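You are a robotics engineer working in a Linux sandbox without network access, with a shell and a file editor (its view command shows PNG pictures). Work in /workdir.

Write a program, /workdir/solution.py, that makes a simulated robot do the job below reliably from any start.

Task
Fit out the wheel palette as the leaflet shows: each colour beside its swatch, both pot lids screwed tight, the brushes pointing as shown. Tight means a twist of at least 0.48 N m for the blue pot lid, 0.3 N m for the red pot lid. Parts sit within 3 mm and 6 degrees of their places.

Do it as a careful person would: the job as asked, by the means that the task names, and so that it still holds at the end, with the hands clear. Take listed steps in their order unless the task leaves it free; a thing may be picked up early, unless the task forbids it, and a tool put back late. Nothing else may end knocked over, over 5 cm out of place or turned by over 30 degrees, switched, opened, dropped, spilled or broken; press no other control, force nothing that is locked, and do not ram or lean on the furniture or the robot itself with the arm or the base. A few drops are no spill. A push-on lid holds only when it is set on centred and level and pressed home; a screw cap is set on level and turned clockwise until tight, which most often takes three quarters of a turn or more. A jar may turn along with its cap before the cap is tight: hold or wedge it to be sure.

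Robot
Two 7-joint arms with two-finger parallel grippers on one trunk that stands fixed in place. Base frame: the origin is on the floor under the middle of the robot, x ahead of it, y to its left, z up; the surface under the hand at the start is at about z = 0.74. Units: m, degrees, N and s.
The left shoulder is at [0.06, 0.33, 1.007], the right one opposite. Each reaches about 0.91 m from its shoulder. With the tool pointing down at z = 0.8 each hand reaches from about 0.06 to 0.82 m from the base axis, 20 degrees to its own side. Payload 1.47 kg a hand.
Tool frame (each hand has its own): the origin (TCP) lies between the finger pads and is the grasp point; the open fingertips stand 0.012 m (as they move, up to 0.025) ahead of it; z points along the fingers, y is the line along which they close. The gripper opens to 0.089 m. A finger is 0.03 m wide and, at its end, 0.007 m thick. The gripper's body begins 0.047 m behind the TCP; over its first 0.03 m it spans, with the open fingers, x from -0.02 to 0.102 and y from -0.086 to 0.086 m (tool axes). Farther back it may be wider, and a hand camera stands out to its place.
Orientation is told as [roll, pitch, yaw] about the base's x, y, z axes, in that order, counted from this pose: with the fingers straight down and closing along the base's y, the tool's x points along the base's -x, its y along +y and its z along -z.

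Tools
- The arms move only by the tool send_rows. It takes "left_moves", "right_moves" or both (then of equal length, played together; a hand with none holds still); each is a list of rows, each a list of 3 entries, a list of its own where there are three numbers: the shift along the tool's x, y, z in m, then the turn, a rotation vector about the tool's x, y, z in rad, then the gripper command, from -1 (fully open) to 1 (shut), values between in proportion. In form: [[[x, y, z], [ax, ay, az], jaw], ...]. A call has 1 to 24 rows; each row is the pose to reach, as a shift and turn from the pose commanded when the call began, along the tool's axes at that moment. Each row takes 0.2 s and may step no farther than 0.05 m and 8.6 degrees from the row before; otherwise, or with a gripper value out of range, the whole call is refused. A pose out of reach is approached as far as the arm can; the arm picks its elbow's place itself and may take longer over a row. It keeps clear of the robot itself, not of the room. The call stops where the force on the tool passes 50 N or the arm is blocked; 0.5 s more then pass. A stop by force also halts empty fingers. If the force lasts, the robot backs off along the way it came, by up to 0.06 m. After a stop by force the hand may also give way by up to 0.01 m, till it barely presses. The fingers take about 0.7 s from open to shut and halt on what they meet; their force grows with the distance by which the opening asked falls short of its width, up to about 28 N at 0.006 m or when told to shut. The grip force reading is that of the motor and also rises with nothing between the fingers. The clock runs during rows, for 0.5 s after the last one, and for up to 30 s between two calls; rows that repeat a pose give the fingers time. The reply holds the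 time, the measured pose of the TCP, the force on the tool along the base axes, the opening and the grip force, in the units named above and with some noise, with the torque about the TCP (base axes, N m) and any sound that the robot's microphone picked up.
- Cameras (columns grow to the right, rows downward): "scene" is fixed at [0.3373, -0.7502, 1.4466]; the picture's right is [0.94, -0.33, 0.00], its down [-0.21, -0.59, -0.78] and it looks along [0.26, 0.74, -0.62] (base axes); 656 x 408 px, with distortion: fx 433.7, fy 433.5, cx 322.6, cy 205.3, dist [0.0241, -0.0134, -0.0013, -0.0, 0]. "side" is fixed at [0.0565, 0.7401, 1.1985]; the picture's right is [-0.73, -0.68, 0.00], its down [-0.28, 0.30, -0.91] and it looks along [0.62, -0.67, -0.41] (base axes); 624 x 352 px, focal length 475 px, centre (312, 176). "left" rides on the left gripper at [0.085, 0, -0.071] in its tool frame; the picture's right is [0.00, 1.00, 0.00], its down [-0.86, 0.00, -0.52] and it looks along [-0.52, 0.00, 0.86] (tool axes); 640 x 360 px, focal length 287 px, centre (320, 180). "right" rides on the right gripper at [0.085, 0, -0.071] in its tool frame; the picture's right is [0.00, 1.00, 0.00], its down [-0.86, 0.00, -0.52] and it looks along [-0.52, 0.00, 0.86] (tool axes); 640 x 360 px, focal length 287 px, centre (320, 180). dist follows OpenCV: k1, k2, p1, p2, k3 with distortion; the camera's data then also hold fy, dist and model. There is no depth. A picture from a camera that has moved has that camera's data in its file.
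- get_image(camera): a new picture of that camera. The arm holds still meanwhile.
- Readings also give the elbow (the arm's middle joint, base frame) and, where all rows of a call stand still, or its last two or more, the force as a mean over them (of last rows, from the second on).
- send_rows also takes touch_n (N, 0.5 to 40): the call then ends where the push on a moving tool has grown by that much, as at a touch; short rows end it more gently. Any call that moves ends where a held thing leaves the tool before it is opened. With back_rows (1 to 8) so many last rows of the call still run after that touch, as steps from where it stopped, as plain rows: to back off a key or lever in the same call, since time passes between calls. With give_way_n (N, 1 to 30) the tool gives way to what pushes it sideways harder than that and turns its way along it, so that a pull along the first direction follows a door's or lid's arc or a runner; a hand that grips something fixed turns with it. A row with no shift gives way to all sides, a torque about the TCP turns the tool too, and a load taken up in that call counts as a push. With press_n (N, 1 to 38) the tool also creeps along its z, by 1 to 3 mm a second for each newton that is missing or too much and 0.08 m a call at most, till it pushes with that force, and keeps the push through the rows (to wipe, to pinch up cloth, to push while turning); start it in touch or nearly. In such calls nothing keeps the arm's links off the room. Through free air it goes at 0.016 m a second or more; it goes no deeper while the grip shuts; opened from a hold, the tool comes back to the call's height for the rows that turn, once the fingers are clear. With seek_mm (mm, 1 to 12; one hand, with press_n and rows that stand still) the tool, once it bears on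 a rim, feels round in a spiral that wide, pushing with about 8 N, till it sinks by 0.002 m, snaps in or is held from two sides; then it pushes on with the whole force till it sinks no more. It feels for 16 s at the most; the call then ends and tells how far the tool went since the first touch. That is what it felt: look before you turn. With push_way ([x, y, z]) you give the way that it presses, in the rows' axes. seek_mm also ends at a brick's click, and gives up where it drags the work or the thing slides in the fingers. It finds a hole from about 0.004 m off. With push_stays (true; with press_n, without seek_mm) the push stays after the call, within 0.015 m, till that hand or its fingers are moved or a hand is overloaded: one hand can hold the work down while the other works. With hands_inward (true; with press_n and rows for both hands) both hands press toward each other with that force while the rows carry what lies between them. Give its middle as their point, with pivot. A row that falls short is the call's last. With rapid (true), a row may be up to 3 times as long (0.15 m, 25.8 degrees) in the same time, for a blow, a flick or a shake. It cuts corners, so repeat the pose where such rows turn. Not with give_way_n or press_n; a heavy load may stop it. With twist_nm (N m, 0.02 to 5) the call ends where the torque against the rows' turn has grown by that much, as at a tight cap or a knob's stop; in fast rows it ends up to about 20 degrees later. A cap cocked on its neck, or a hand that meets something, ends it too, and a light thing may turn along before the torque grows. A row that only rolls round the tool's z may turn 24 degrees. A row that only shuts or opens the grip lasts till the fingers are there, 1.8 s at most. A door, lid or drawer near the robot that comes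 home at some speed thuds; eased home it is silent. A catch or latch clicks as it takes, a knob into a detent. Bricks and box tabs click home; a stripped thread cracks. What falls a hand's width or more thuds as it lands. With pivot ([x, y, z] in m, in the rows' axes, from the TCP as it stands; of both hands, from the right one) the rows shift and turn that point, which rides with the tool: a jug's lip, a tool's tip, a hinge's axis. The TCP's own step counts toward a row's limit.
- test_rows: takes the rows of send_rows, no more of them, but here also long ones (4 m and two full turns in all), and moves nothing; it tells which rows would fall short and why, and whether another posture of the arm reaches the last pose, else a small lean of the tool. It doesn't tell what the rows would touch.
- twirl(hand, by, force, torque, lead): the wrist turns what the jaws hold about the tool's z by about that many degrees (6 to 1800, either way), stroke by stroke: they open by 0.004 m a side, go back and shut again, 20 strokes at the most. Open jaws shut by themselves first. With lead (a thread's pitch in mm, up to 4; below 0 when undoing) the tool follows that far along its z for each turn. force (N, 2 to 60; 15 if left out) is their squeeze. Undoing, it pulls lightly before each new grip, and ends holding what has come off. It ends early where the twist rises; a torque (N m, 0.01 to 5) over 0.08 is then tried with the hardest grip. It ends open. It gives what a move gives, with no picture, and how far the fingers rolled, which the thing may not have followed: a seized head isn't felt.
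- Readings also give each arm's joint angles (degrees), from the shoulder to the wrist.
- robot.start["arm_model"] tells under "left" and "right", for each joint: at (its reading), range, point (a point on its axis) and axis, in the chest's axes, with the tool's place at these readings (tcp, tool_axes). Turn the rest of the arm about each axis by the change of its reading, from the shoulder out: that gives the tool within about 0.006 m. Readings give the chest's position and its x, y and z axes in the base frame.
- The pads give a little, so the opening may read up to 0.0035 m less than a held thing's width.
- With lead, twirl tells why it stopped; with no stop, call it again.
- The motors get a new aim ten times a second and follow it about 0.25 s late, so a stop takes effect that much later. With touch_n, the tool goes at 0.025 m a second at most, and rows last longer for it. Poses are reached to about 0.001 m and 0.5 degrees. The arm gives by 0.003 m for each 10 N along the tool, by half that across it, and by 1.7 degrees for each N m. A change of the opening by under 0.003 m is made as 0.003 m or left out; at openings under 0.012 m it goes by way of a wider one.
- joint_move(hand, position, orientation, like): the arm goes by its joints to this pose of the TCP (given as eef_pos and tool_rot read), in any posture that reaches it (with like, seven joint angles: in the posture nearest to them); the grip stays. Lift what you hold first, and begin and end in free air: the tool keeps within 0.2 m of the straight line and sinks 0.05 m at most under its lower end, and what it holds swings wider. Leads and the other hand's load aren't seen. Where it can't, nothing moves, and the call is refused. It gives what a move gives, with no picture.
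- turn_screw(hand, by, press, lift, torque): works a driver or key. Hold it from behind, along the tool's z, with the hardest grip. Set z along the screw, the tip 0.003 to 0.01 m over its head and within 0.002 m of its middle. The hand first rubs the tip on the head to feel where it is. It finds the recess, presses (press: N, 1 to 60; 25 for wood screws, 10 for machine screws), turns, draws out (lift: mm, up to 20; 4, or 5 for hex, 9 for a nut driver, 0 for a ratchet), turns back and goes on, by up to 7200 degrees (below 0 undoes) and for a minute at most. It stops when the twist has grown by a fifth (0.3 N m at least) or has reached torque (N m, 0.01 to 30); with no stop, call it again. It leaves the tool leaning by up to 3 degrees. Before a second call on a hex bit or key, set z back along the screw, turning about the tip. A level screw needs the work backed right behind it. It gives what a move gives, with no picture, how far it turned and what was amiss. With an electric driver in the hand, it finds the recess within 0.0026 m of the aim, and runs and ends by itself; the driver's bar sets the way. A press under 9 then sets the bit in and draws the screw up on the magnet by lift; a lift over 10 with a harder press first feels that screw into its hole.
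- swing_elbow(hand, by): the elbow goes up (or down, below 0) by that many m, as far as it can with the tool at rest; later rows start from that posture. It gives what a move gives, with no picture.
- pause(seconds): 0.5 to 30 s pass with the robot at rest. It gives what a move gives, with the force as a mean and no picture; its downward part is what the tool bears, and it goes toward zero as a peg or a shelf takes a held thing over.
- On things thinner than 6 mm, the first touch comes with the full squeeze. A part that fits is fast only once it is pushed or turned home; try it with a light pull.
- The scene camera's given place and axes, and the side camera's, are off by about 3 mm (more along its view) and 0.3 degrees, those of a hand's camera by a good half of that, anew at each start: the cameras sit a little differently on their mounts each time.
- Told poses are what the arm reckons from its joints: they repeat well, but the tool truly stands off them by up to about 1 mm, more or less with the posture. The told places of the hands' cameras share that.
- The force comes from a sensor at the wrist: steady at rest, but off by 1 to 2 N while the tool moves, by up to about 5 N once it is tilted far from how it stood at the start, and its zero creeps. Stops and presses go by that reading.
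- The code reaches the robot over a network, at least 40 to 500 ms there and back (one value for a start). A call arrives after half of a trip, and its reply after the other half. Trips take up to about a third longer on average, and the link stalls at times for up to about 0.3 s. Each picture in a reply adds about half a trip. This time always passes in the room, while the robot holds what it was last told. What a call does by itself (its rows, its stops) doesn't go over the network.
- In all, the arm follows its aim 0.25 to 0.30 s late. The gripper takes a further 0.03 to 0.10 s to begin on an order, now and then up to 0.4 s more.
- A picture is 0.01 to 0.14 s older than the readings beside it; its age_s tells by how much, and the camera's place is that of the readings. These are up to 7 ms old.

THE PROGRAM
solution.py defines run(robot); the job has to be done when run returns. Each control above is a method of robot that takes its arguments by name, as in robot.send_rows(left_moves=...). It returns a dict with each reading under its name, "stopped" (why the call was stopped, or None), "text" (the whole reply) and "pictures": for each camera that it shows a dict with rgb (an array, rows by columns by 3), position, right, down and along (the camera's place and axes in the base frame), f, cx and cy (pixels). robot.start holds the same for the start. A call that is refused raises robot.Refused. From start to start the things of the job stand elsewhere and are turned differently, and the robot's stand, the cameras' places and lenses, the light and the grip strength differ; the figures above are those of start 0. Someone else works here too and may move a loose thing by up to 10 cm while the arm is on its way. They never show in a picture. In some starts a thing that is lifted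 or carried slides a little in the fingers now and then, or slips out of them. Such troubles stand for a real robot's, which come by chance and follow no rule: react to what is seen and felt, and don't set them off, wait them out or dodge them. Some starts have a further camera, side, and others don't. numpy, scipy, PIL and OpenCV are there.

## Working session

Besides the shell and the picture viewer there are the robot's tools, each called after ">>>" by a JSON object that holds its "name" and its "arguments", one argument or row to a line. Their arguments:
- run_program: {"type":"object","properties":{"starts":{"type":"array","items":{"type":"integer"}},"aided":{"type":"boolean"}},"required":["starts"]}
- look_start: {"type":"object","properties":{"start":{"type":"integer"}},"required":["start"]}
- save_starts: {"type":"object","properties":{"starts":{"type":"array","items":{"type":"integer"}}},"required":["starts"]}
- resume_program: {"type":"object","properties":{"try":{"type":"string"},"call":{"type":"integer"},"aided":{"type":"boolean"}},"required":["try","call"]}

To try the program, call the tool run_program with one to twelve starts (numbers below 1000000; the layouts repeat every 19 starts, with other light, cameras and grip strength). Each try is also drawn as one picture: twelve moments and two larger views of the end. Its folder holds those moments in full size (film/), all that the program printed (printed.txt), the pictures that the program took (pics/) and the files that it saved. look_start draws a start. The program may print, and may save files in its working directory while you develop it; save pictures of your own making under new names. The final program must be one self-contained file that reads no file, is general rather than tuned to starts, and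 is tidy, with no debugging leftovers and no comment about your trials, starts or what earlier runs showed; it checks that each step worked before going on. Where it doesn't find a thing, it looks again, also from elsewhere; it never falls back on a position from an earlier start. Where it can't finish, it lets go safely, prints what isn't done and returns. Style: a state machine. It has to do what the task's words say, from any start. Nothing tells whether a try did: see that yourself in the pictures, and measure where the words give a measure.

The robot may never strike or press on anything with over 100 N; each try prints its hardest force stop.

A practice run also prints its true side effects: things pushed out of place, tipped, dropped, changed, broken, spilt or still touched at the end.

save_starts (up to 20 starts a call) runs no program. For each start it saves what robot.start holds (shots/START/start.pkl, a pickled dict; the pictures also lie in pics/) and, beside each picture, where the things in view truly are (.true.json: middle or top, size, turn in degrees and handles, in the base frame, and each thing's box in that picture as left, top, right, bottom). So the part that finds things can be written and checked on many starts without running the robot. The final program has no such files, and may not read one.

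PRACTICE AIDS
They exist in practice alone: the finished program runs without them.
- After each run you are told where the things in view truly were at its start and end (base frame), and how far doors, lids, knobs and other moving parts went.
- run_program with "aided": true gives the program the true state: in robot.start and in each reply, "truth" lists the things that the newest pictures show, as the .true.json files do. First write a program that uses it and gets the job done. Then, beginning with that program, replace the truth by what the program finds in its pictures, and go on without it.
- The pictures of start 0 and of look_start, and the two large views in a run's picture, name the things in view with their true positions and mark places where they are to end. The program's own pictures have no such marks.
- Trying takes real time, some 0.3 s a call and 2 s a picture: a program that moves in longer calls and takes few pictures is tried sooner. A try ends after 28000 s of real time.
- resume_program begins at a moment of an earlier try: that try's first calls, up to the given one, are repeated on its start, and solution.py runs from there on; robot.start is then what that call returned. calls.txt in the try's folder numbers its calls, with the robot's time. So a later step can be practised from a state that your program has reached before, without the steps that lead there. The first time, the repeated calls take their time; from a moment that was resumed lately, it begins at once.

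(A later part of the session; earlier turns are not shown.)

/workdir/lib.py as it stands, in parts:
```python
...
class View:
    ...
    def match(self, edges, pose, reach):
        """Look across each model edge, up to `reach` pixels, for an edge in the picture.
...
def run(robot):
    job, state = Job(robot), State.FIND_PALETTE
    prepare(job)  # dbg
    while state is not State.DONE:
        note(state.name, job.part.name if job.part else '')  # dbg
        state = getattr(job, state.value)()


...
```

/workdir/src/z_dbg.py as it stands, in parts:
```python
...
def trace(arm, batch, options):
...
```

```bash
            return State.SET_ASIDE
        transfer.place = place
        near = np.hypot(*(place - arm.aim)[:2, 3]) < 0.015 and np.linalg.norm(difference(arm.aim, place)[1]) < 8
        part.attempts += not near
        return State.SEAT if near or part.attempts > MOST_ATTEMPTS else State.CARRY

    def seat(self):
        """Lower the part until it bears; while that is on the rim, lift it, nudge it and try again."""
        arm, part, transfer = self.arm, self.part, self.transfer
        depth, play = (part.depth, 0.4 * part.depth) if transfer.final else (0.0, 0.008)
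        foot, offset = transfer.goal[:3, 3] + depth * UP, np.zeros(3)
        self.travel(transfer.place)
        for count, spin in enumerate(NUDGE_TURNS):
            place = shift(*offset) @ about(foot, turn(UP * spin * bool(part.shape.foot))) @ transfer.place
            if arm.settle_at(raised(place, depth + 0.002), touch_n=TOUCH):
                arm.move(raised(place, -0.006), 0.0008, touch_n=LIGHT_TOUCH)
            gap = self.height_over(place)
            note('   gap', round(gap * 1e3, 1), np.round(offset[:2] * 1e3, 1))  # dbg
            if not self.holds():
                return self.lost()
            if gap < play:
                return State.RELEASE
            if gap > depth + 0.002:
                break
            side = self.feel_rim(foot)
            if part.shape.lying or np.linalg.norm(side) < 0.4 * part.shape.radius:
                side = heading(np.float64(137.5 * (count + part.attempts)))
            offset += NUDGE * unit(side) * (1 if part.shape.hollow else -1)
            arm.move(raised(arm.aim, 0.003))
        part.attempts, self.wobble = part.attempts + 1, 3.0
        return State.SET_ASIDE if part.attempts % 3 == 0 or part.attempts > MOST_ATTEMPTS else State.CARRY

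    def set_aside(self):
        """Aim for a free spot, from which the part can be taken anew."""
        world, part, arm = self.world, self.part, self.arm
        relief, now = world.relief(), arm.aim @ self.held
        spots = free_spots(world, part, relief, (now[:3, 3],))
        part.attempts += not self.transfer.final
        for spot in spots[part.attempts % 2:] if part.attempts < MOST_ATTEMPTS + 3 else ():
            place = place_for(arm, part.shape, self.held, spot, relief)
            if place is not None:
                self.transfer = Transfer(arm, None, place, spot, 0.0, False)
                return State.CARRY
        spot = spots[0] if spots else now
        spot = resting(part.shape, shift(*(spot - now)[:2, 3]) @ now, relief.height(spot[:3, 3]))
        self.travel(spot @ np.linalg.inv(self.held))
        arm.move(raised(spot @ np.linalg.inv(self.held), -0.005), 0.004, touch_n=TOUCH)
        self.transfer = Transfer(arm, None, arm.aim, spot, 0.0, False)
        return State.RELEASE

    def release(self):
        self.arm.set_opening(self.part.shape.grip_width + PLACE_PLAY)
        self.held = None
        self.world.put(self.part, self.transfer.goal)
        return State.CHECK if self.transfer.final else State.CHOOSE

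    def check(self):
        """See from above that the part sits in its place."""
        world, part = self.world, self.part
        view = self.look_from(self.arm.aim)
        track_palette(world, [view], part.place[:3, 3] * (1, 1, 0), 0.06)
        pose = sight(world, part, world.goal(part), [view])
        if pose is None:
            return State.SEARCH
        world.put(part, pose, [view])
        check_truth(self, 'placed')  # dbg
        return State.CHOOSE

    def reach_lid(self):
        """Bring the open fingers round a lid that lies on its pot."""
        lid = self.part
        self.stroke = plan_stroke(sorted(self.arms, key=lambda arm: arm is not self.arm), lid, self.world.relief(without=lid))
        if self.stroke is None:
            return State.SEARCH
        self.use(self.stroke.arm)
        start = self.stroke.pose(lid.pose, 0.0)
        if not self.travel(start, LID.grip_width + PICK_PLAY):
            return State.CHOOSE
        self.arm.move(start, 0.02, touch_n=TOUCH)
        return State.TURN_LID if self.height_over(start) < 0.002 else State.SEARCH

    def turn_lid(self):
        """One clockwise stroke: steadily while the lid runs freely, then in steps up to the twist asked for."""
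        arm, lid, stroke = self.arm, self.part, self.stroke
        before, axis, angle, bears, stalls = lid.turned, lid.pose[:3, 3], 0.0, False, 0

        def turn_to(*angles, **options):
            sunk = [lid.sunk(before + each) - lid.sunk(before) for each in angles]
            return arm.follow([raised(stroke.pose(lid.pose, a), -down) for a, down in zip(angles, sunk)], **options)

        turn_to(0.0, 0.0, 0.0)
        zero = arm.load(axis)
        arm.set_opening(0.0)
        if not self.holds():
            arm.set_opening(LID.grip_width + PICK_PLAY)
            return State.SEARCH
        while angle < stroke.span - 2 + 12 * bears and lid.twist < lid.torque + TWIST_MARGIN and stalls < 4:
            if bears:
                turn_to(*[angle + 2.0] * 4)
                twist = (arm.load(axis) - zero)[1, 2] - THREAD_FRICTION
                bears, stalls = twist > BEARING_TWIST / 2, stalls + 1 if twist < lid.twist + 0.02 else 0
                lid.twist = max(lid.twist, twist)
                note('   twist', round(before + angle), round(twist, 2))  # dbg
            else:
                bears = not turn_to(*np.arange(angle + 2, stroke.span + 1, 3.0), twist_nm=BEARING_TWIST)
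            angle = -rotation_of(arm.aim @ np.linalg.inv(stroke.pose(lid.pose, 0.0)))[2]
        cocked = bears and before + angle < 120
        if cocked:
            turn_to(*np.linspace(angle, 0.0, int(angle / 4) + 2))
        arm.set_opening(LID.grip_width + PICK_PLAY)
        lid.turned = before + angle
        note('   stroke', round(lid.turned), round(lid.twist, 2))  # dbg
        if cocked or (lid.turned > LONGEST_TURN and lid.twist < BEARING_TWIST):
            lid.seated, lid.turned, lid.twist = False, 0.0, 0.0
            return State.CHOOSE
        lid.pose = raised(lid.pose, lid.sunk(before) - lid.sunk(lid.turned))
        if lid.twist >= lid.torque + TWIST_MARGIN or stalls >= 4:
            return State.CHECK
        arm.follow([stroke.pose(lid.pose, each) for each in np.linspace(angle, 0.0, int(angle / 7.5) + 2)[1:]])
        return State.TURN_LID

    def inspect(self):
        """Look the whole palette over once more; what has left its place is taken up again."""
        world = self.world
        self.inspections += 1
        views = self.look_around(world.palette[:3, 3], (40, 130, 220), 0.2)
        if self.palette_gone(views):
            return State.FIND_PALETTE if self.inspections < 3 else State.FINISH
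        update_parts(world, views, world.palette[:2, 3] - 0.22, world.palette[:2, 3] + 0.22, on_plate=True)
        unfinished = any(not part.done and part.attempts < MOST_ATTEMPTS for part in world.parts)
        return State.CHOOSE if unfinished and self.inspections < 3 else State.FINISH

    def finish(self):
        if self.held is not None:
            self.part.attempts = max(self.part.attempts, MOST_ATTEMPTS)
            return State.SET_ASIDE
        self.park()
        missing = [part.name for part in self.world.parts if not part.done]
        print("Not done: " + ", ".join(missing) if missing else "The palette is fitted out.")
        return State.DONE


def run(robot):
    job, state = Job(robot), State.FIND_PALETTE
    prepare(job)  # dbg
    while state is not State.DONE:
        note(state.name, job.part.name if job.part else '')  # dbg
        state = getattr(job, state.value)()
E
python - <<'E'
from ed import *
sub(B,"        return raised(goal, -min(part.depth, THREAD_PITCH * part.turned / 360))","        return raised(goal, -part.sunk(part.turned))")
sub(B,'''        return self.seated and self.twist >= self.torque
''','''        return self.seated and self.twist >= self.torque

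    def sunk(self, turned):
        """How far a lid has run down its thread after this turn."""
        return min(self.depth, THREAD_PITCH * turned / 360)
''')
Z='src/z_dbg.py'
sub(Z,'''def check_truth(job, tag):
    part = job.part
''','''def prepare(job):
    pass


def check_truth(job, tag, pose=None):
    part = job.part
    pose = part.pose if pose is None else pose
''')
between(Z,"    if t and part.pose is not None:",None,'''    if t and pose is not None:
        note('   TRUTH', np.round((apply(pose, part.shape.middle) - t['centre']) * 1e3, 1), 't', round(tilt_of(part.shape, pose)), t['tilt'], *(('yaw', round(bearing(pose[:3, 0]) % 90, 1), round(t['yaw'] % 90, 1)) if part.shape.foot else ()))
''')
sub('t3.py',"(0.24,0.5),False)","(0.24,0.5),False,0.4)")
E
export OMP_NUM_THREADS=1 OPENBLAS_NUM_THREADS=1; python build.py; python t9.py | cut -c1-150; python t3.py | cut -c1-520
```

```text
1656 lines
runs/012_start0 {'inner': 0.11, 'outer': 0.09, 'side': 0.1, 'sock foot': -0.1, 'sock top': -0.1}
runs/012_start3 {'inner': 0.06, 'outer': 0.18, 'side': 0.08, 'sock foot': -0.09, 'sock top': -0.11}
0 0.85 [ 0.5 -0.6] -89.96 [array([-0.5, -2.2, -3.4]), array([1.4, 0.2, 0.3])] {'inner': 0.09, 'outer': 0.07, 'side': 0.08, 'sock foot': -0.08, 'sock t
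2 0.76 [0.4 0.5] -89.52 [array([ 0.2, -1.1,  5.1]), array([ 1.3, -0. ,  2.8])] {'inner': 0.12, 'outer': 0.11, 'side': 0.13, 'sock foot': -0.09, 'sock 
8 0.88 [0.4 0.1] 86.09 [array([ 0.2, -0.2, -4.4]), array([-1.2, -1.2, -0.2])] {'inner': 0.06, 'outer': 0.16, 'side': 0.12, 'sock foot': 0.03, 'sock to
11 0.9 [ 0.1 -0.1] -89.96 [array([ 1. , -0.7, -4.9]), array([ 0.3, -1.9,  0.8])] {'inner': 0.11, 'outer': 0.09, 'side': 0.08, 'sock foot': -0.09, 'soc
12 0.84 [-0.1 -0.9] -90.04 [array([-1. ,  0.6,  1.2]), array([ 0. , -1.4,  2.1])] {'inner': 0.09, 'outer': 0.06, 'side': 0.09, 'sock foot': -0.14, 'so
13 0.88 [-0.5 -0.1] -89.96 [array([-0.8,  1.2, -1.9]), array([ 1.1, -0.2,  0.4])] {'inner': 0.12, 'outer': 0.07, 'side': 0.09, 'sock foot': -0.1, 'soc
16 0.81 [-0.1 -0.2] -175.43 [array([ 0.5, -0.7,  3.1]), array([-0.4, -0.4, -0.4])] {'inner': 0.07, 'outer': 0.14, 'side': 0.11, 'sock foot': -0.07, 's
17 0.86 [ 0.1 -0.3] -90.04 [array([-0.2, -0.7,  0.5]), array([ 1.7,  1.2, -3.6])] {'inner': 0.12, 'outer': 0.08, 'side': 0.12, 'sock foot': -0.07, 'so
20 0.83 [ 0.2 -0.1] -89.99 [array([ 1.1, -1.3, -2.4]), array([-1.5,  0. , -2.8])] {'inner': 0.08, 'outer': 0.13, 'side': 0.1, 'sock foot': -0.01, 'soc
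23 0.82 [0.6 0.1] -90.0 [array([-0.6, -0.5,  1.2]), array([-1.3, -1.6,  1.3])] {'inner': 0.08, 'outer': 0.13, 'side': 0.1, 'sock foot': -0.16, 'sock t
28 0.79 [ 0.4 -0.4] -89.97 [array([ 0.5,  1.2, -0.3]), array([0.4, 0.8, 1.7])] {'inner': 0.1, 'outer': 0.12, 'side': 0.12, 'sock foot': -0.08, 'sock t
44 0.88 [0.2 0.4] -90.24 [array([ 0. , -1.2, -6. ]), array([ 1.6, -2. , -1.6])] {'inner': 0.07, 'outer': 0.12, 'side': 0.08, 'sock foot': -0.04, 'sock
0 11.3s red pot:0.61[0.7285,-0.2908,0.7705]y0.1 red lid:0.76[0.602,-0.2088,0.7543] red brush:0.56[0.5055,-0.2954,0.7715][0. 1. 0.] blue:0.72/1.2 blue lid:0.77[0.6139,-0.2941,0.7543] tape:0.81/0.5 mixi:0.59/1.0 black brush:0.61[0.5497,-0.2951,0.7713][-0.    1.    0.01] red :0.75/0.9 blue:0.75/1.0 oran:0.79/1.0/t29v28 yell:0.81/1.0 gree:0.82/0.9 teal:0.79/1.1 purp:0.76/1.2/t24v24 brow:0.66/0.8 pink:0.76/0.9 beig:0.70/0.8 blac:0.77/0.9 grey:0.72/1.0
2 13.5s red pot:0.62[0.7275,-0.4855,0.7708]y0.8 red lid:0.76[0.6415,-0.4085,0.7545] red brush:0.63[0.5051,-0.4918,0.773][-0.01  1.    0.01] !!blue:0.70/2.0 blue lid:0.80[0.6527,-0.5199,0.7545] tape:0.85/0.9/t22v22 mixi:0.51/1.8 black brush:0.60[0.5494,-0.4918,0.7723][-0.01  1.    0.  ] red :0.84/1.1 blue:0.86/0.8 oran:0.71/1.6/t28v27 yell:0.83/1.2 gree:0.69/1.1 teal:0.82/1.0 purp:0.78/1.6 brow:0.83/1.1 pink:0.80/0.6 beig:0.74/1.3 blac:0.74/0.8 grey:0.73/1.1
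8 11.4s red pot:0.68[0.7285,-0.34,0.7705]y89.9 red lid:0.82[0.6229,-0.2606,0.7542] red brush:0.56[0.5056,-0.3449,0.7712][0. 1. 0.] blue:0.76/0.7 blue lid:0.78[0.6431,-0.3396,0.7542] tape:0.83/0.8/t13v13 mixi:0.71/0.5 black brush:0.61[0.5498,-0.345,0.7711][-0.  1.  0.] red :0.72/0.8/t25v23 blue:0.83/0.4/t22v21 oran:0.82/0.4 yell:0.83/0.4 gree:0.76/0.4/t25v25 teal:0.78/0.3 purp:0.80/0.5 brow:0.79/0.6 pink:0.75/0.7/t29v30 beig:0.78/0.3 blac:0.79/0.7 grey:0.74/0.3
11 10.3s red pot:0.77[0.7782,-0.2902,0.7706]y0.1 red lid:0.77[0.6928,-0.2125,0.7543] red brush:0.62[0.5557,-0.2951,0.771][-0.    1.    0.01] blue:0.79/0.7 blue lid:0.77[0.6929,-0.2897,0.7543] tape:0.83/0.2 mixi:0.69/0.3 black brush:0.65[0.5997,-0.2951,0.7709][-0.  1. -0.] red :0.85/0.3 blue:0.84/0.1 oran:0.79/0.1 yell:0.82/0.2 gree:0.81/0.7/t25v24 teal:0.79/0.2 purp:0.82/0.2 brow:0.81/0.3 pink:0.82/0.4 beig:0.73/1.9/t20v20 blac:0.75/0.3 grey:0.69/0.2
12 10.8s red pot:0.60[0.7779,-0.4407,0.7706]y0.2 red lid:0.74[0.6753,-0.3584,0.7544] red brush:0.57[0.5552,-0.4449,0.7722][-0.    1.    0.01] blue:0.68/1.5 blue lid:0.77[0.6735,-0.4353,0.7544] tape:0.74/0.7 !!mixi:0.57/2.6/t16v15 black brush:0.60[0.599,-0.444,0.7722][0. 1. 0.] red :0.69/1.8/t29v27 blue:0.82/1.1 oran:0.77/1.2 yell:0.84/0.9/t25v25 gree:0.83/0.9 teal:0.80/1.0 purp:0.79/1.1 brow:0.77/0.9 pink:0.77/1.1/t22v22 beig:0.65/1.3 blac:0.73/1.2 grey:0.65/1.1
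13 10.0s red pot:0.68[0.7118,-0.3856,0.7704]y73.2 red lid:0.75[0.6422,-0.3128,0.7542] red brush:0.59[0.5048,-0.395,0.7718][0. 1. 0.] blue:0.63/0.7 blue lid:0.78[0.6422,-0.3901,0.7542] tape:0.82/0.7/t18v18 mixi:0.64/0.5 black brush:0.59[0.5489,-0.395,0.771][0. 1. 0.] red :0.82/1.0/t25v24 blue:0.85/0.7 oran:0.83/1.0 yell:0.83/0.9 gree:0.81/1.3 teal:0.82/0.8 purp:0.78/0.7 brow:0.76/0.7 pink:0.75/1.1 beig:0.71/0.9 blac:0.73/0.8 grey:0.61/0.7
16 11.2s red pot:0.69[0.7274,-0.3913,0.7706]y89.7 red lid:0.72[0.6423,-0.3131,0.7544] red brush:0.62[0.5045,-0.3949,0.7718][0.   1.   0.01] blue:0.74/1.3 blue lid:0.81[0.612,-0.4238,0.7544] tape:0.78/1.8 mixi:0.70/0.7 black brush:0.63[0.5487,-0.3952,0.7709][0. 1. 0.] red :0.81/0.7 blue:0.84/0.5 oran:0.85/0.8 yell:0.83/0.4 gree:0.72/0.9 teal:0.79/0.5 purp:0.73/1.0 brow:0.80/0.5 pink:0.74/0.4/t21v23 beig:0.77/0.6 blac:0.72/0.8 grey:0.64/1.3/t27v26
17 10.2s red pot:0.75[0.7779,-0.3405,0.7704]y0.1 red lid:0.77[0.6565,-0.2592,0.7541] red brush:0.57[0.5551,-0.3451,0.771][-0.    1.    0.01] blue:0.73/0.6 blue lid:0.78[0.6666,-0.3451,0.7541] tape:0.86/1.2 mixi:0.74/1.0/t20v20 black brush:0.62[0.5992,-0.3453,0.7709][-0.  1.  0.] red :0.79/0.4 blue:0.82/0.6 oran:0.83/1.0/t22v23 yell:0.81/0.5 gree:0.80/0.6 teal:0.77/0.4 purp:0.79/0.3 brow:0.75/0.7 pink:0.76/0.6/t25v25 beig:0.70/0.4 blac:0.77/0.7 grey:0.72/0.3
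20 11.5s red pot:0.63[0.7281,-0.3397,0.7705]y0.2 red lid:0.73[0.6425,-0.2621,0.7542] red brush:0.60[0.5053,-0.3448,0.7714][0. 1. 0.] blue:0.62/0.5 blue lid:0.73[0.6424,-0.3393,0.7542] tape:0.79/0.8/t13v13 mixi:0.73/0.6 black brush:0.61[0.5494,-0.3446,0.771][0. 1. 0.] red :0.81/0.5 blue:0.79/0.5 oran:0.71/1.5/t28v27 yell:0.83/0.4 gree:0.77/0.6 teal:0.74/0.9 purp:0.72/1.0 brow:0.83/0.7 pink:0.77/0.6/t22v24 beig:0.72/0.7 blac:0.70/1.2/t29v29 grey:0.60/0.3
23 11.6s red pot:0.62[0.7285,-0.4906,0.7707]y0.0 red lid:0.73[0.643,-0.4125,0.7544] red brush:0.64[0.5055,-0.4948,0.7719][0.   1.   0.01] blue:0.68/1.2 blue lid:0.81[0.6141,-0.4808,0.7544] tape:0.79/0.7 mixi:0.61/0.9 black brush:0.63[0.5498,-0.4949,0.7714][0. 1. 0.] red :0.82/0.8/t25v24 blue:0.81/1.0 oran:0.86/0.8 yell:0.86/1.0 gree:0.82/1.0 teal:0.79/0.9 purp:0.79/1.3 brow:0.84/1.1 pink:0.76/1.0 beig:0.81/1.0 blac:0.79/1.0 grey:0.72/1.2/t30v30
28 10.7s red pot:0.64[0.7308,-0.3956,0.7704]y0.2 red lid:0.74[0.6561,-0.3126,0.7542] red brush:0.57[0.5078,-0.3998,0.7716][-0.  1.  0.] blue:0.72/0.6 blue lid:0.79[0.6451,-0.3949,0.7542] tape:0.80/0.6 mixi:0.67/0.5 black brush:0.63[0.5518,-0.3998,0.7712][-0.  1.  0.] red :0.74/1.4/t28v26 blue:0.81/0.8 oran:0.80/1.3/t25v25 yell:0.70/1.1/t28v27 gree:0.80/1.0 teal:0.80/1.0 purp:0.72/0.7 brow:0.79/1.1 pink:0.79/0.5 beig:0.74/0.7 blac:0.69/1.0 grey:0.74/0.8
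44 10.9s red pot:0.62[0.7296,-0.2821,0.7705]y89.8 red lid:0.73[0.6447,-0.2037,0.7543] red brush:0.51[0.5068,-0.2841,0.7713][0. 1. 0.] blue:0.71/0.5 blue lid:0.72[0.625,-0.3242,0.7543] tape:0.81/0.7/t13v14 mixi:0.66/0.2 black brush:0.55[0.551,-0.2843,0.7709][0.01 1.   0.  ] red :0.78/1.0 blue:0.80/1.0 oran:0.78/1.0 yell:0.80/0.7 gree:0.80/0.5 teal:0.77/0.7 purp:0.73/0.8 brow:0.81/1.1 pink:0.78/0.8 beig:0.78/1.2 blac:0.78/0.4 grey:0.69/0.9
```

>>> {"name": "run_program", "arguments": {
  "starts": [3,8,11,16],
  "aided": true
}}

```text
start 3: the program ran to its end; ended at 1041 s after 544 calls; force stops 0; side effects: none; picture: runs/013_start3/film.png
truly, at the start (base frame, m): wheel palette middle [0.623, -0.05, 0.765], turned -90.0 degrees; green colour cake middle [0.33, 0.052, 0.748], turned -99.0 degrees; pink colour cake middle [0.379, 0.123, 0.748], turned -158.0 degrees; black colour cake middle [0.483, -0.122, 0.756], turned 105.0 degrees; yellow colour cake middle [0.651, 0.267, 0.756], turned 75.0 degrees; blue colour cake middle [0.563, 0.239, 0.756], turned 90.0 degrees; brown colour cake middle [0.574, 0.148, 0.756], turned 99.0 degrees; red colour cake middle [0.759, 0.277, 0.756], turned -25.0 degrees; grey colour cake middle [0.608, 0.218, 0.756], turned 7.0 degrees; teal colour cake middle [0.707, 0.284, 0.756], turned 66.0 degrees; orange colour cake middle [0.683, 0.188, 0.756], turned 85.0 degrees; beige colour cake middle [0.642, 0.353, 0.753], turned -102.0 degrees; purple colour cake middle [0.749, 0.211, 0.756], turned -179.0 degrees; mixing cup middle [0.728, -0.41, 0.759], turned 90.0 degrees; masking tape roll middle [0.428, -0.243, 0.754], turned -2.0 degrees; blue water pot middle [0.728, -0.263, 0.77], turned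 -90.0 degrees
truly, at the end (base frame, m): wheel palette middle [0.623, -0.049, 0.765], turned -90.0 degrees; green colour cake middle [0.551, 0.05, 0.77], turned -115.0 degrees; pink colour cake middle [0.623, -0.075, 0.77], turned 152.0 degrees; black colour cake middle [0.695, 0.051, 0.77], turned 154.0 degrees; yellow colour cake middle [0.706, 0.009, 0.77], turned 145.0 degrees; blue colour cake middle [0.551, -0.033, 0.77], turned 117.0 degrees; brown colour cake middle [0.623, 0.092, 0.77], turned 56.0 degrees; red colour cake middle [0.665, -0.063, 0.77], turned -10.0 degrees; grey colour cake middle [0.665, 0.081, 0.77], turned 38.0 degrees; teal colour cake middle [0.54, 0.009, 0.77], turned 60.0 degrees; orange colour cake middle [0.694, -0.033, 0.77], turned 161.0 degrees; beige colour cake middle [0.581, 0.081, 0.77], turned -142.0 degrees; purple colour cake middle [0.581, -0.063, 0.77], turned 131.0 degrees; mixing cup middle [0.622, 0.009, 0.773], turned 125.0 degrees; masking tape roll middle [0.623, -0.126, 0.771], turned 130.0 degrees; blue water pot middle [0.694, -0.127, 0.784], turned -91.0 degrees
The palette is fitted out.

start 8: the program ran to its end; ended at 1008 s after 544 calls; force stops 0; side effects: none; picture: runs/013_start8/film.png
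truly, at the start (base frame, m): wheel palette middle [0.648, -0.041, 0.765], turned 86.0 degrees; green colour cake middle [0.549, 0.353, 0.753], turned 88.0 degrees; pink colour cake middle [0.437, 0.285, 0.754], turned -158.0 degrees; black colour cake middle [0.373, 0.123, 0.748], turned -146.0 degrees; yellow colour cake middle [0.573, 0.253, 0.756], turned -132.0 degrees; blue colour cake middle [0.696, 0.356, 0.752], turned 158.0 degrees; brown colour cake middle [0.563, 0.173, 0.756], turned 90.0 degrees; red colour cake middle [0.772, 0.334, 0.753], turned 99.0 degrees; grey colour cake middle [0.605, 0.316, 0.756], turned 82.0 degrees; teal colour cake middle [0.633, 0.173, 0.756], turned 90.0 degrees; orange colour cake middle [0.755, 0.208, 0.756], turned 100.0 degrees; beige colour cake middle [0.653, 0.295, 0.756], turned 85.0 degrees; purple colour cake middle [0.703, 0.173, 0.756], turned 90.0 degrees; mixing cup middle [0.729, -0.441, 0.759], turned -97.0 degrees; masking tape roll middle [0.426, -0.225, 0.753], turned 164.0 degrees; blue water pot middle [0.728, -0.263, 0.77], turned -90.0 degrees
truly, at the end (base frame, m): wheel palette middle [0.648, -0.04, 0.765], turned 86.0 degrees; green colour cake middle [0.713, -0.145, 0.77], turned 93.0 degrees; pink colour cake middle [0.65, -0.015, 0.77], turned 142.0 degrees; black colour cake middle [0.569, -0.135, 0.77], turned -180.0 degrees; yellow colour cake middle [0.561, -0.093, 0.77], turned -160.0 degrees; blue colour cake middle [0.719, -0.062, 0.77], turned 24.0 degrees; brown colour cake middle [0.638, -0.181, 0.77], turned -169.0 degrees; red colour cake middle [0.608, -0.024, 0.77], turned 22.0 degrees; grey colour cake middle [0.598, -0.167, 0.77], turned 123.0 degrees; teal colour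 cake middle [0.728, -0.104, 0.77], turned 115.0 degrees; orange colour cake middle [0.575, -0.052, 0.77], turned 116.0 degrees; beige colour cake middle [0.681, -0.173, 0.77], turned -9.0 degrees; purple colour cake middle [0.69, -0.029, 0.77], turned 159.0 degrees; mixing cup middle [0.644, -0.098, 0.773], turned -66.0 degrees; masking tape roll middle [0.654, 0.037, 0.771], turned -141.0 degrees; blue water pot middle [0.582, 0.042, 0.784], turned -95.0 degrees
The palette is fitted out.

start 11: the program ran to its end; ended at 878 s after 508 calls; force stops 0; side effects: none; picture: runs/013_start11/film.png
truly, at the start (base frame, m): wheel palette middle [0.673, 0.0, 0.765], turned -90.0 degrees; green colour cake middle [0.485, 0.38, 0.753], turned -31.0 degrees; pink colour cake middle [0.431, 0.207, 0.748], turned 138.0 degrees; black colour cake middle [0.565, 0.248, 0.756], turned 161.0 degrees; yellow colour cake middle [0.806, 0.261, 0.756], turned 175.0 degrees; blue colour cake middle [0.613, 0.289, 0.756], turned 90.0 degrees; brown colour cake middle [0.62, 0.242, 0.756], turned 171.0 degrees; red colour cake middle [0.696, 0.389, 0.756], turned -176.0 degrees; grey colour cake middle [0.696, 0.274, 0.756], turned 88.0 degrees; teal colour cake middle [0.754, 0.281, 0.756], turned -118.0 degrees; orange colour cake middle [0.734, 0.222, 0.756], turned 134.0 degrees; beige colour cake middle [0.821, 0.404, 0.752], turned 49.0 degrees; purple colour cake middle [0.628, 0.357, 0.756], turned 96.0 degrees; mixing cup middle [0.771, -0.387, 0.759], turned 122.0 degrees; masking tape roll middle [0.617, -0.455, 0.749], turned 125.0 degrees; blue water pot middle [0.778, -0.213, 0.77], turned -90.0 degrees
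truly, at the end (base frame, m): wheel palette middle [0.673, 0.0, 0.765], turned -90.0 degrees; green colour cake middle [0.601, 0.1, 0.77], turned 172.0 degrees; pink colour cake middle [0.673, -0.025, 0.77], turned 144.0 degrees; black colour cake middle [0.746, 0.099, 0.77], turned -144.0 degrees; yellow colour cake middle [0.756, 0.058, 0.77], turned 160.0 degrees; blue colour cake middle [0.602, 0.016, 0.77], turned 115.0 degrees; brown colour cake middle [0.674, 0.141, 0.77], turned 121.0 degrees; red colour cake middle [0.715, -0.013, 0.77], turned -126.0 degrees; grey colour cake middle [0.714, 0.129, 0.77], turned 112.0 degrees; teal colour cake middle [0.59, 0.058, 0.77], turned -122.0 degrees; orange colour cake middle [0.745, 0.017, 0.77], turned 165.0 degrees; beige colour cake middle [0.632, 0.131, 0.77], turned -46.0 degrees; purple colour cake middle [0.631, -0.014, 0.77], turned 87.0 degrees; mixing cup middle [0.674, 0.058, 0.773], turned 132.0 degrees; masking tape roll middle [0.674, -0.078, 0.771], turned 160.0 degrees; blue water pot middle [0.745, -0.078, 0.784], turned -91.0 degrees
The palette is fitted out.

start 16: the program ran to its end; ended at 1014 s after 552 calls; force stops 0; side effects: none; picture: runs/013_start16/film.png
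truly, at the start (base frame, m): wheel palette middle [0.596, -0.115, 0.765], turned -175.0 degrees; green colour cake middle [0.327, 0.015, 0.748], turned -52.0 degrees; pink colour cake middle [0.434, 0.205, 0.753], turned 149.0 degrees; black colour cake middle [0.465, 0.066, 0.756], turned 108.0 degrees; yellow colour cake middle [0.585, 0.29, 0.756], turned 109.0 degrees; blue colour cake middle [0.565, 0.224, 0.756], turned -176.0 degrees; brown colour cake middle [0.56, 0.174, 0.756], turned 19.0 degrees; red colour cake middle [0.681, 0.261, 0.756], turned -116.0 degrees; grey colour cake middle [0.77, 0.218, 0.753], turned 141.0 degrees; teal colour cake middle [0.741, 0.294, 0.756], turned 133.0 degrees; orange colour cake middle [0.629, 0.193, 0.756], turned -160.0 degrees; beige colour cake middle [0.592, 0.094, 0.756], turned -114.0 degrees; purple colour cake middle [0.734, 0.14, 0.756], turned 4.0 degrees; mixing cup middle [0.728, -0.46, 0.759], turned 90.0 degrees; masking tape roll middle [0.375, -0.373, 0.749], turned -1.0 degrees; blue water pot middle [0.728, -0.313, 0.77], turned -90.0 degrees
truly, at the end (base frame, m): wheel palette middle [0.596, -0.114, 0.765], turned -175.0 degrees; green colour cake middle [0.689, -0.034, 0.77], turned -78.0 degrees; pink colour cake middle [0.572, -0.116, 0.77], turned 89.0 degrees; black colour cake middle [0.702, -0.178, 0.77], turned 17.0 degrees; yellow colour cake middle [0.661, -0.192, 0.77], turned 63.0 degrees; blue colour cake middle [0.606, -0.042, 0.77], turned 158.0 degrees; brown colour cake middle [0.737, -0.102, 0.77], turned -7.0 degrees; red colour cake middle [0.585, -0.156, 0.77], turned -61.0 degrees; grey colour cake middle [0.73, -0.145, 0.77], turned 27.0 degrees; teal colour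 cake middle [0.647, -0.027, 0.77], turned 81.0 degrees; orange colour cake middle [0.619, -0.184, 0.77], turned -101.0 degrees; beige colour cake middle [0.722, -0.063, 0.77], turned -179.0 degrees; purple colour cake middle [0.579, -0.074, 0.77], turned -11.0 degrees; mixing cup middle [0.654, -0.109, 0.773], turned 119.0 degrees; masking tape roll middle [0.518, -0.121, 0.771], turned 107.0 degrees; blue water pot middle [0.524, -0.192, 0.784], turned -86.0 degrees
The palette is fitted out.
```

View /workdir/runs/013_start3/film.png

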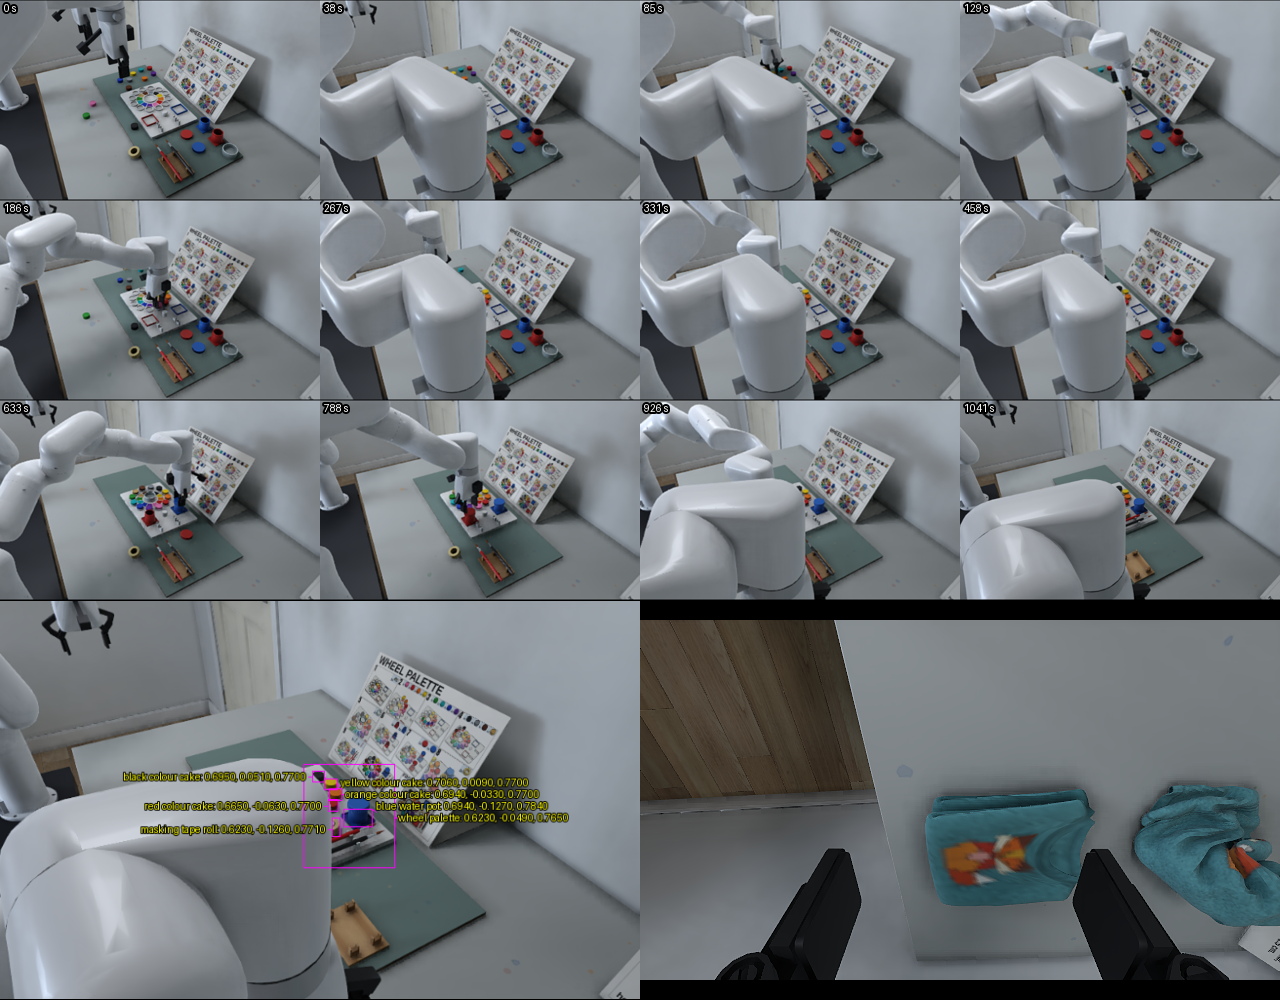

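```bash
cd /workdir && cat > tr.sh <<'E'
#!/bin/bash
grep -v '^ *[0-9.]* [lr] n\|picture\|  seed\|flat' $1/trace.txt | sed 's/np.float64//g; s/array//g; s/np\.//g; s/  */ /g; s/[][(),]//g; s/ 0\./ ./g; s/-0\./-./g; s/  */ /g; s/palette/pal/' | cut -c1-200 | tr '\n' '|' | sed 's/|\([A-Z]\)/\n\1/g' | grep -v '^\(CHOOSE\|PLAN\|RELEASE\|GRASP\|CARRY\)[a-z ]*$' | cut -c1-${2:-330}
E
cat > an.py <<'E'
"""Short report of what was unusual in runs."""
import sys,re,glob,collections
def report(run):
    L=[l.rstrip() for l in open(run+'/trace.txt')]
    st=collections.OrderedDict(); part=None; cur=None; out=[]
    for l in L:
        if l[:1].isupper():
            s,_,part=l.partition(' '); cur=s
            if s in('SEARCH','SET_ASIDE','LOST','FIND_PALETTE','INSPECT','PLAN','REACH_LID','ALIGN'): st.setdefault(part,[]).append({'SEARCH':'SEARCH','SET_ASIDE':'ASIDE','LOST':'LOST','FIND_PALETTE':'FINDPAL','INSPECT':'I','PLAN':'P','REACH_LID':'R','ALIGN':'a'}[s])
        m=re.match(r'\s+gap (\S+)',l)
        if m: st.setdefault(part,[]).append(m.group(1))
        m=re.match(r'\s+plan (\w)\w+ (\d) (\S+)',l)
        if m and (m.group(2)=='0' or float(m.group(3))>6): st[part].append(f"{'via' if m.group(2)=='0' else 'c'}{m.group(3)}")
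        m=re.match(r'\s+stroke (\S+) (\S+)',l)
        if m and float(m.group(2))>0: st[part].append(f'T{m.group(1)}:{m.group(2)}')
        if cur=='INSPECT' and l.strip().startswith('found'): out.append('insp:'+re.sub(r'array|np\.\w+|[ ()\[\]]+',' ',l).strip())
    for p,ev in st.items():
        if p and not(len(ev)==3 and ev[:2]==['P','a'] and abs(float(ev[2]))<1.6): out.append(p.replace(' cake','')+':'+' '.join(ev))
    F=[float(x) for l in L for x in re.findall(r' w0\.04[67]\d* (\S+)',l)]
    nf=[l.split('found ')[1].replace(' None','') for l in L[:next((i for i,l in enumerate(L) if l.startswith('CHOOSE')),0)] if 'found' in l and 'None' in l]
    pr=open(run+'/printed.txt').read().strip()[-150:]
    print(run.split('/')[-1],f'grip {max(F or [0]):.0f}',('unseen '+','.join(nf)) if nf else '','|',' | '.join(out),'||',pr)
for a in sys.argv[1:]:
    for r in sorted(glob.glob(f'runs/{a}*'),key=lambda r:int(r.split('start')[1].split('_')[0])): report(r)
E
python an.py 013
```

```text
013_start3 grip 29  | blue:P SEARCH P a 0.3 | brown:P a 4.5 4.7 0.7 | beige:P a 5.1 2.1 | blue pot:P a 8.2 8.2 8.1 8.0 8.3 a 0.4 | blue lid:P a -0.2 R T531:0.62 | red lid:P a 2.0 2.1 2.0 2.2 -2.1 R T536:0.43 | tape roll:P a 15.3 0.8 | black brush:P a 1.6 | red brush:P a 1.1 I || The palette is fitted out.
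013_start8 grip 28  | red:P via6.1 a 0.1 P a 0.1 | green:P via0.9 a -0.4 P a 0.0 | beige:P via0.0 a 0.1 P a -0.2 | blue pot:P a 7.9 7.8 7.8 7.9 8.0 a 0.1 | red lid:P a 4.0 -0.0 R T530:0.41 | blue lid:P a 0.0 R T532:0.62 | black brush:P a 2.9 | red brush:P a 0.9 I || The palette is fitted out.
013_start11 grip 29  | purple:P SEARCH P a 0.2 | teal:P a 3.9 -0.3 | grey:P a 3.5 4.3 3.7 4.6 -0.0 | beige:P via8.7 a -0.0 P a -0.0 | blue lid:P a 0.1 R T533:0.6 | red lid:P a -0.3 R T537:0.42 | red brush:P a 1.6 I || The palette is fitted out.
013_start16 grip 28  | yellow:P via0.0 a -0.1 P a 4.1 4.0 0.4 | red:P a 4.0 0.3 | pink:P a 1.8 | purple:P a 3.9 4.4 -0.1 | grey:P via8.0 a a -4.7 P SEARCH P a -0.0 | blue pot:P a 8.1 0.3 | red pot:P a 8.2 0.2 | blue lid:P a 4.0 0.1 R T532:0.58 | red lid:P a -0.2 R T537:0.39 | tape roll:P a a 4.8 | black brush:P a 1.4 I || The palette is fitted out.
```

```bash
cd /workdir && for s in 3 8; do ./tr.sh runs/013_start$s 420 | grep "blue pot\|lid" | grep -v "^TURN_LID.*stroke [0-9]* .0$"; echo; done; ./tr.sh runs/013_start16 420 | grep "grey\|tape\| pot" | grep -v "^SURV\|^INSP"
```

```text
SURVEY |calibrated .72 .6225 -.0491 .7621 -89.96| found red pot .7277 -.3392 .7706 0 .71 0| found red lid .6423 -.2613 .7543 0 .66 0| found red brush .5052 -.3419 .7714 0 .62 0| found blue pot .7275 -.2617 .7706 0 .7 0| found blue lid .6425 -.3389 .7543 0 .72 0| found tape roll .4278 -.2422 .7544 13 .82 0| found mixing cup .7279 -.4094 .7591 0 .69 0| found black brush .5492 -.3433 .7711 0 .61 0| found red cake .7582 
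APPROACH blue pot| sight blue pot .78 .6 -.6 .5| TRUTH -.2 .9 .6 t 0 0 yaw 89.8 .0| plan right 1 .0 0 0
ALIGN blue pot| held .68 .8 .1 . -. .2 .69 .6 .1 .3 -.2 .2| TRUTH -.2 .2 -.1 t 0 0 yaw .2 .0| pal .69 .6 .1 .02
SEAT blue pot| gap 8.2 . .| rim .3 .1 2.3 25. -36. -2.| gap 8.2 -.5 .7| rim .4 .3 2.2 -29. -30. 9.| gap 8.1 .1 1.2| rim .6 . 1.8 3. 25. -1.| gap 8.0 . .4| rim .6 .1 1.9 -7. 13. 2.| gap 8.3 .4 -.3| rim . -.3 2.3 -8. 31. 4.
ALIGN blue pot| held .68 -.5 .1 -.1 -.3 -3.7 .71 -.3 .1 -.4 -.3 -3.8| TRUTH .3 .4 .4 t 0 0 yaw 86.4 86.0| pal .71 -.2 -. .0
SEAT blue pot| gap .4 . .
CHECK blue pot| pal .74 -.1 .1 .01| sight blue pot .69 .5 .6 .5| TRUTH -.5 .3 .6 t 0 0 yaw 2.0 .0
APPROACH blue lid| sight blue lid .78 .2 .1 1.6| plan right 1 1.5 0 0
ALIGN blue lid| held .47 .4 . . . -. .73 .6 .1 -.8 1.9 -. | pal .83 .1 . -.01
SEAT blue lid| gap -.2 . .
CHECK blue lid| pal .77 .2 . .01| sight blue lid .64 -1. .6 .5
REACH_LID blue lid
TURN_LID blue lid| twist 515 .1| twist 517 .2| twist 519 .28| twist 521 .35| twist 523 .43| twist 525 .49| twist 527 .56| twist 529 .62| stroke 531 .62
CHECK blue lid| pal .62 -.4 -.3 .11| sight blue lid .51 .1 -.4 1.3
APPROACH red lid| sight red lid .79 .3 -.1 .7| plan right 1 .0 0 0
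ALIGN red lid| held .45 .1 . . . -. .69 1.3 -. -2.1 -.6 -. | pal .88 -. 1. -.09
SEAT red lid| gap 2.0 . .| rim . -.2 2.2 . -6. -1.| gap 2.1 -.6 .5| rim -.1 -.1 2.1 34. -7. 1.| gap 2.0 .2 .4| rim -.1 . 2.4 6. -12. .| gap 2.2 .5 -.3| rim -.1 .2 2.2 2. -29. 3.| gap -2.1 .6 -1.1
CHECK red lid| pal .89 .2 -.1 -.02| sight red lid .67 .1 .4 .3
REACH_LID red lid
TURN_LID red lid| twist 518 .1| twist 520 .14| twist 522 .18| twist 524 .23| twist 526 .26| twist 528 .31| twist 530 .34| twist 532 .38| twist 534 .43| stroke 536 .43
CHECK red lid| pal .67 .4 1.8 -.04| sight red lid .61 -1.4 -1.7 .5

SURVEY |calibrated .87 .6485 -.0409 .762 86.14| found red pot .7284 -.3399 .7705 0 .73 0| found red lid .6233 -.2607 .7543 0 .81 0| found red brush .5061 -.3449 .7708 0 .64 0| found blue pot .7286 -.2633 .7705 0 .75 0| found blue lid .6432 -.3398 .7543 0 .75 0| found tape roll .4269 -.2252 .7534 13 .82 0| found mixing cup .7296 -.4409 .759 0 .75 0| found black brush .5498 -.3437 .7708 0 .64 0| found red cake .7727 .3
APPROACH blue pot| sight blue pot .78 -.4 .2 1.0| TRUTH .4 -.1 .5 t 0 0 yaw .1 .0| plan right 1 .1 0 0
ALIGN blue pot| held .71 .4 -.1 . -. -.2 .74 .3 -.1 .2 -.5 -.2| TRUTH .4 -.9 .2 t 0 0 yaw 86.1 86.0| pal .78 . -. -.03
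SEAT blue pot| gap 7.9 . .| rim .6 .4 2.2 -49. -21. 17.| gap 7.8 .7 .3| rim . . 2.3 -21. 19. .| gap 7.8 1.3 -.2| rim -.3 .2 2.4 30. -7. 4.| gap 7.9 .6 -. | rim -.4 -.6 2.2 20. 14. 8.| gap 8.0 -.1 -.5| rim .2 .1 2.4 -29. -6. 3.
ALIGN blue pot| held .74 -.6 -.1 -. -.6 -.2 .74 -.5 -.1 -.2 -.6 -.1| TRUTH -. -.8 .4 t 1 0 yaw 85.9 86.0| pal .83 -.2 -. -.0
SEAT blue pot| gap .1 . .
CHECK blue pot| pal .8 . .1 .04| sight blue pot .78 -.2 .1 1.0| TRUTH .4 -.1 .5 t 0 0 yaw 86.4 86.0
APPROACH red lid| sight red lid .87 . .1 1.1| plan right 1 5.5 15 15
ALIGN red lid| held .69 -.7 .1 -. . -. .69 -.6 .1 -.1 .4 -. | pal .84 . -.1 .04
SEAT red lid| gap 4.0 . .| rim .2 -.1 2. . 10. .| gap -.0 . .8
CHECK red lid| pal .8 -.2 -.1 .04| sight red lid .77 .4 .6 1.0
REACH_LID red lid
TURN_LID red lid| twist 518 .21| twist 520 .24| twist 522 .25| twist 524 .31| twist 526 .35| twist 528 .41| stroke 530 .41
CHECK red lid| pal .83 .5 1. -.06| sight red lid .67 .3 -1. 1.3
APPROACH blue lid| sight blue lid .85 . .4 1.6| plan right 1 1.5 5 5
ALIGN blue lid| held .59 -.1 -. -.1 . . .69 1.6 -. -2.1 -.7 . | pal .82 -.3 -.4 -.01
SEAT blue lid| gap .0 . .
CHECK blue lid| pal .81 .1 .1 -.01| sight blue lid .72 .4 1. .5
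REACH_LID blue lid
TURN_LID blue lid| twist 516 .15| twist 518 .22| twist 520 .28| twist 522 .34| twist 524 .38| twist 526 .45| twist 528 .54| twist 530 .62| stroke 532 .62
CHECK blue lid| pal .8 -. -.1 .04| sight blue lid .58 -.2 -1.6 .4

APPROACH grey cake| sight grey cake .83 1.1 1. 1.3| TRUTH -.2 -.1 .6 t 26 26| plan left 0 8.0 9 35
ALIGN grey cake| held .59 .8 -.1 -. -.1 . .78 4.3 -.1 -7.2 -12.5 -. | TRUTH -.3 4.2 -6.4 t 12 1
ALIGN grey cake| held .65 -.3 -. . -. -. .66 -.2 -. .2 -.1 -. | TRUTH -. 2.8 -7.6 t 0 13
SEAT grey cake| gap -4.7 . .
APPROACH grey cake| sight grey cake .31 .2 -1. .6
SEARCH grey cake| pal .85 .1 -.4 -.05| sight pink cake .7 .1 -.1 .1| sight green cake .6 .2 -.2 .2| sight teal cake .74 .2 -. .4| sight blue cake .67 .1 .3 .4| sight purple cake .62 . . .4| sight black cake .87 -.3 -1.6 1.1| sight brown cake .54 -.1 .2 .2| sight beige cake .86 .9 -1.2 .5| found grey cake .5741 .0348 .7561 0 .78 0
APPROACH grey cake| sight grey cake .77 -.2 -.1 .6| TRUTH -. -1.3 .1 t 0 0| plan right 1 .8 0 0
ALIGN grey cake| held .6 -.5 .1 -. . -. .64 .8 . -1.6 -.2 -. | TRUTH .3 -1.7 -. t 0 0| pal .87 -. .6 .0
SEAT grey cake| gap -.0 . .
CHECK grey cake| pal .85 .1 .1 .01| sight grey cake .63 .6 -.2 .2| TRUTH .6 -1. .1 t 0 0
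APPROACH blue pot| sight blue pot .78 . .3 1.0| TRUTH -.1 -1. .6 t 0 0 yaw 90.0 .0| plan right 1 .0 0 0
ALIGN blue pot| held .62 .1 .2 -. -. -.2 .63 .3 .2 -.2 -. -.2| TRUTH -.3 -1.2 .1 t 0 0 yaw 4.4 5.0| pal .88 . .3 -.05
SEAT blue pot| gap 8.1 . .| rim -.1 .2 2.6 22. 20. -1.| gap .3 -.6 -.5
CHECK blue pot| pal .87 -.1 . -.03| sight blue pot .67 -.3 .4 .5| TRUTH -.2 -1.3 .6 t 0 0 yaw 5.1 5.0
APPROACH red pot| sight red pot .82 -. -. .8| plan right 1 .1 0 0
ALIGN red pot| held .59 .2 . -. -. .5 .62 .2 .1 .1 -.5 .5| pal .87 .2 -.4 -.01
SEAT red pot| gap 8.2 . .| rim -.3 -.4 2.3 30. 24. 8.| gap .2 -.6 -.5
CHECK red pot| pal .89 -.2 .1 .04| sight red pot .69 -.1 .5 .1
APPROACH tape roll| sight tape roll .81 .5 -.1 .1| TRUTH -1.1 -.7 .1 t 0 0| plan right 1 .4 5 5
ALIGN tape roll| held .64 .3 . .1 -. . .8 -1.1 . 1.5 .2 -. | TRUTH -1.6 -.2 2. t 0 0| pal .81 -. -1.1 -.01
ALIGN tape roll| held .77 -.2 .2 -. . -. .77 .1 .2 -.3 -.1 -. | TRUTH -1.6 -.5 1.4 t 0 0| pal .87 -. .2 -.04
SEAT tape roll| gap 4.8 . .
CHECK tape roll| pal .81 .1 -.3 .01| sight tape roll .66 -.4 . .1| TRUTH -. -.9 .1 t 0 0
```

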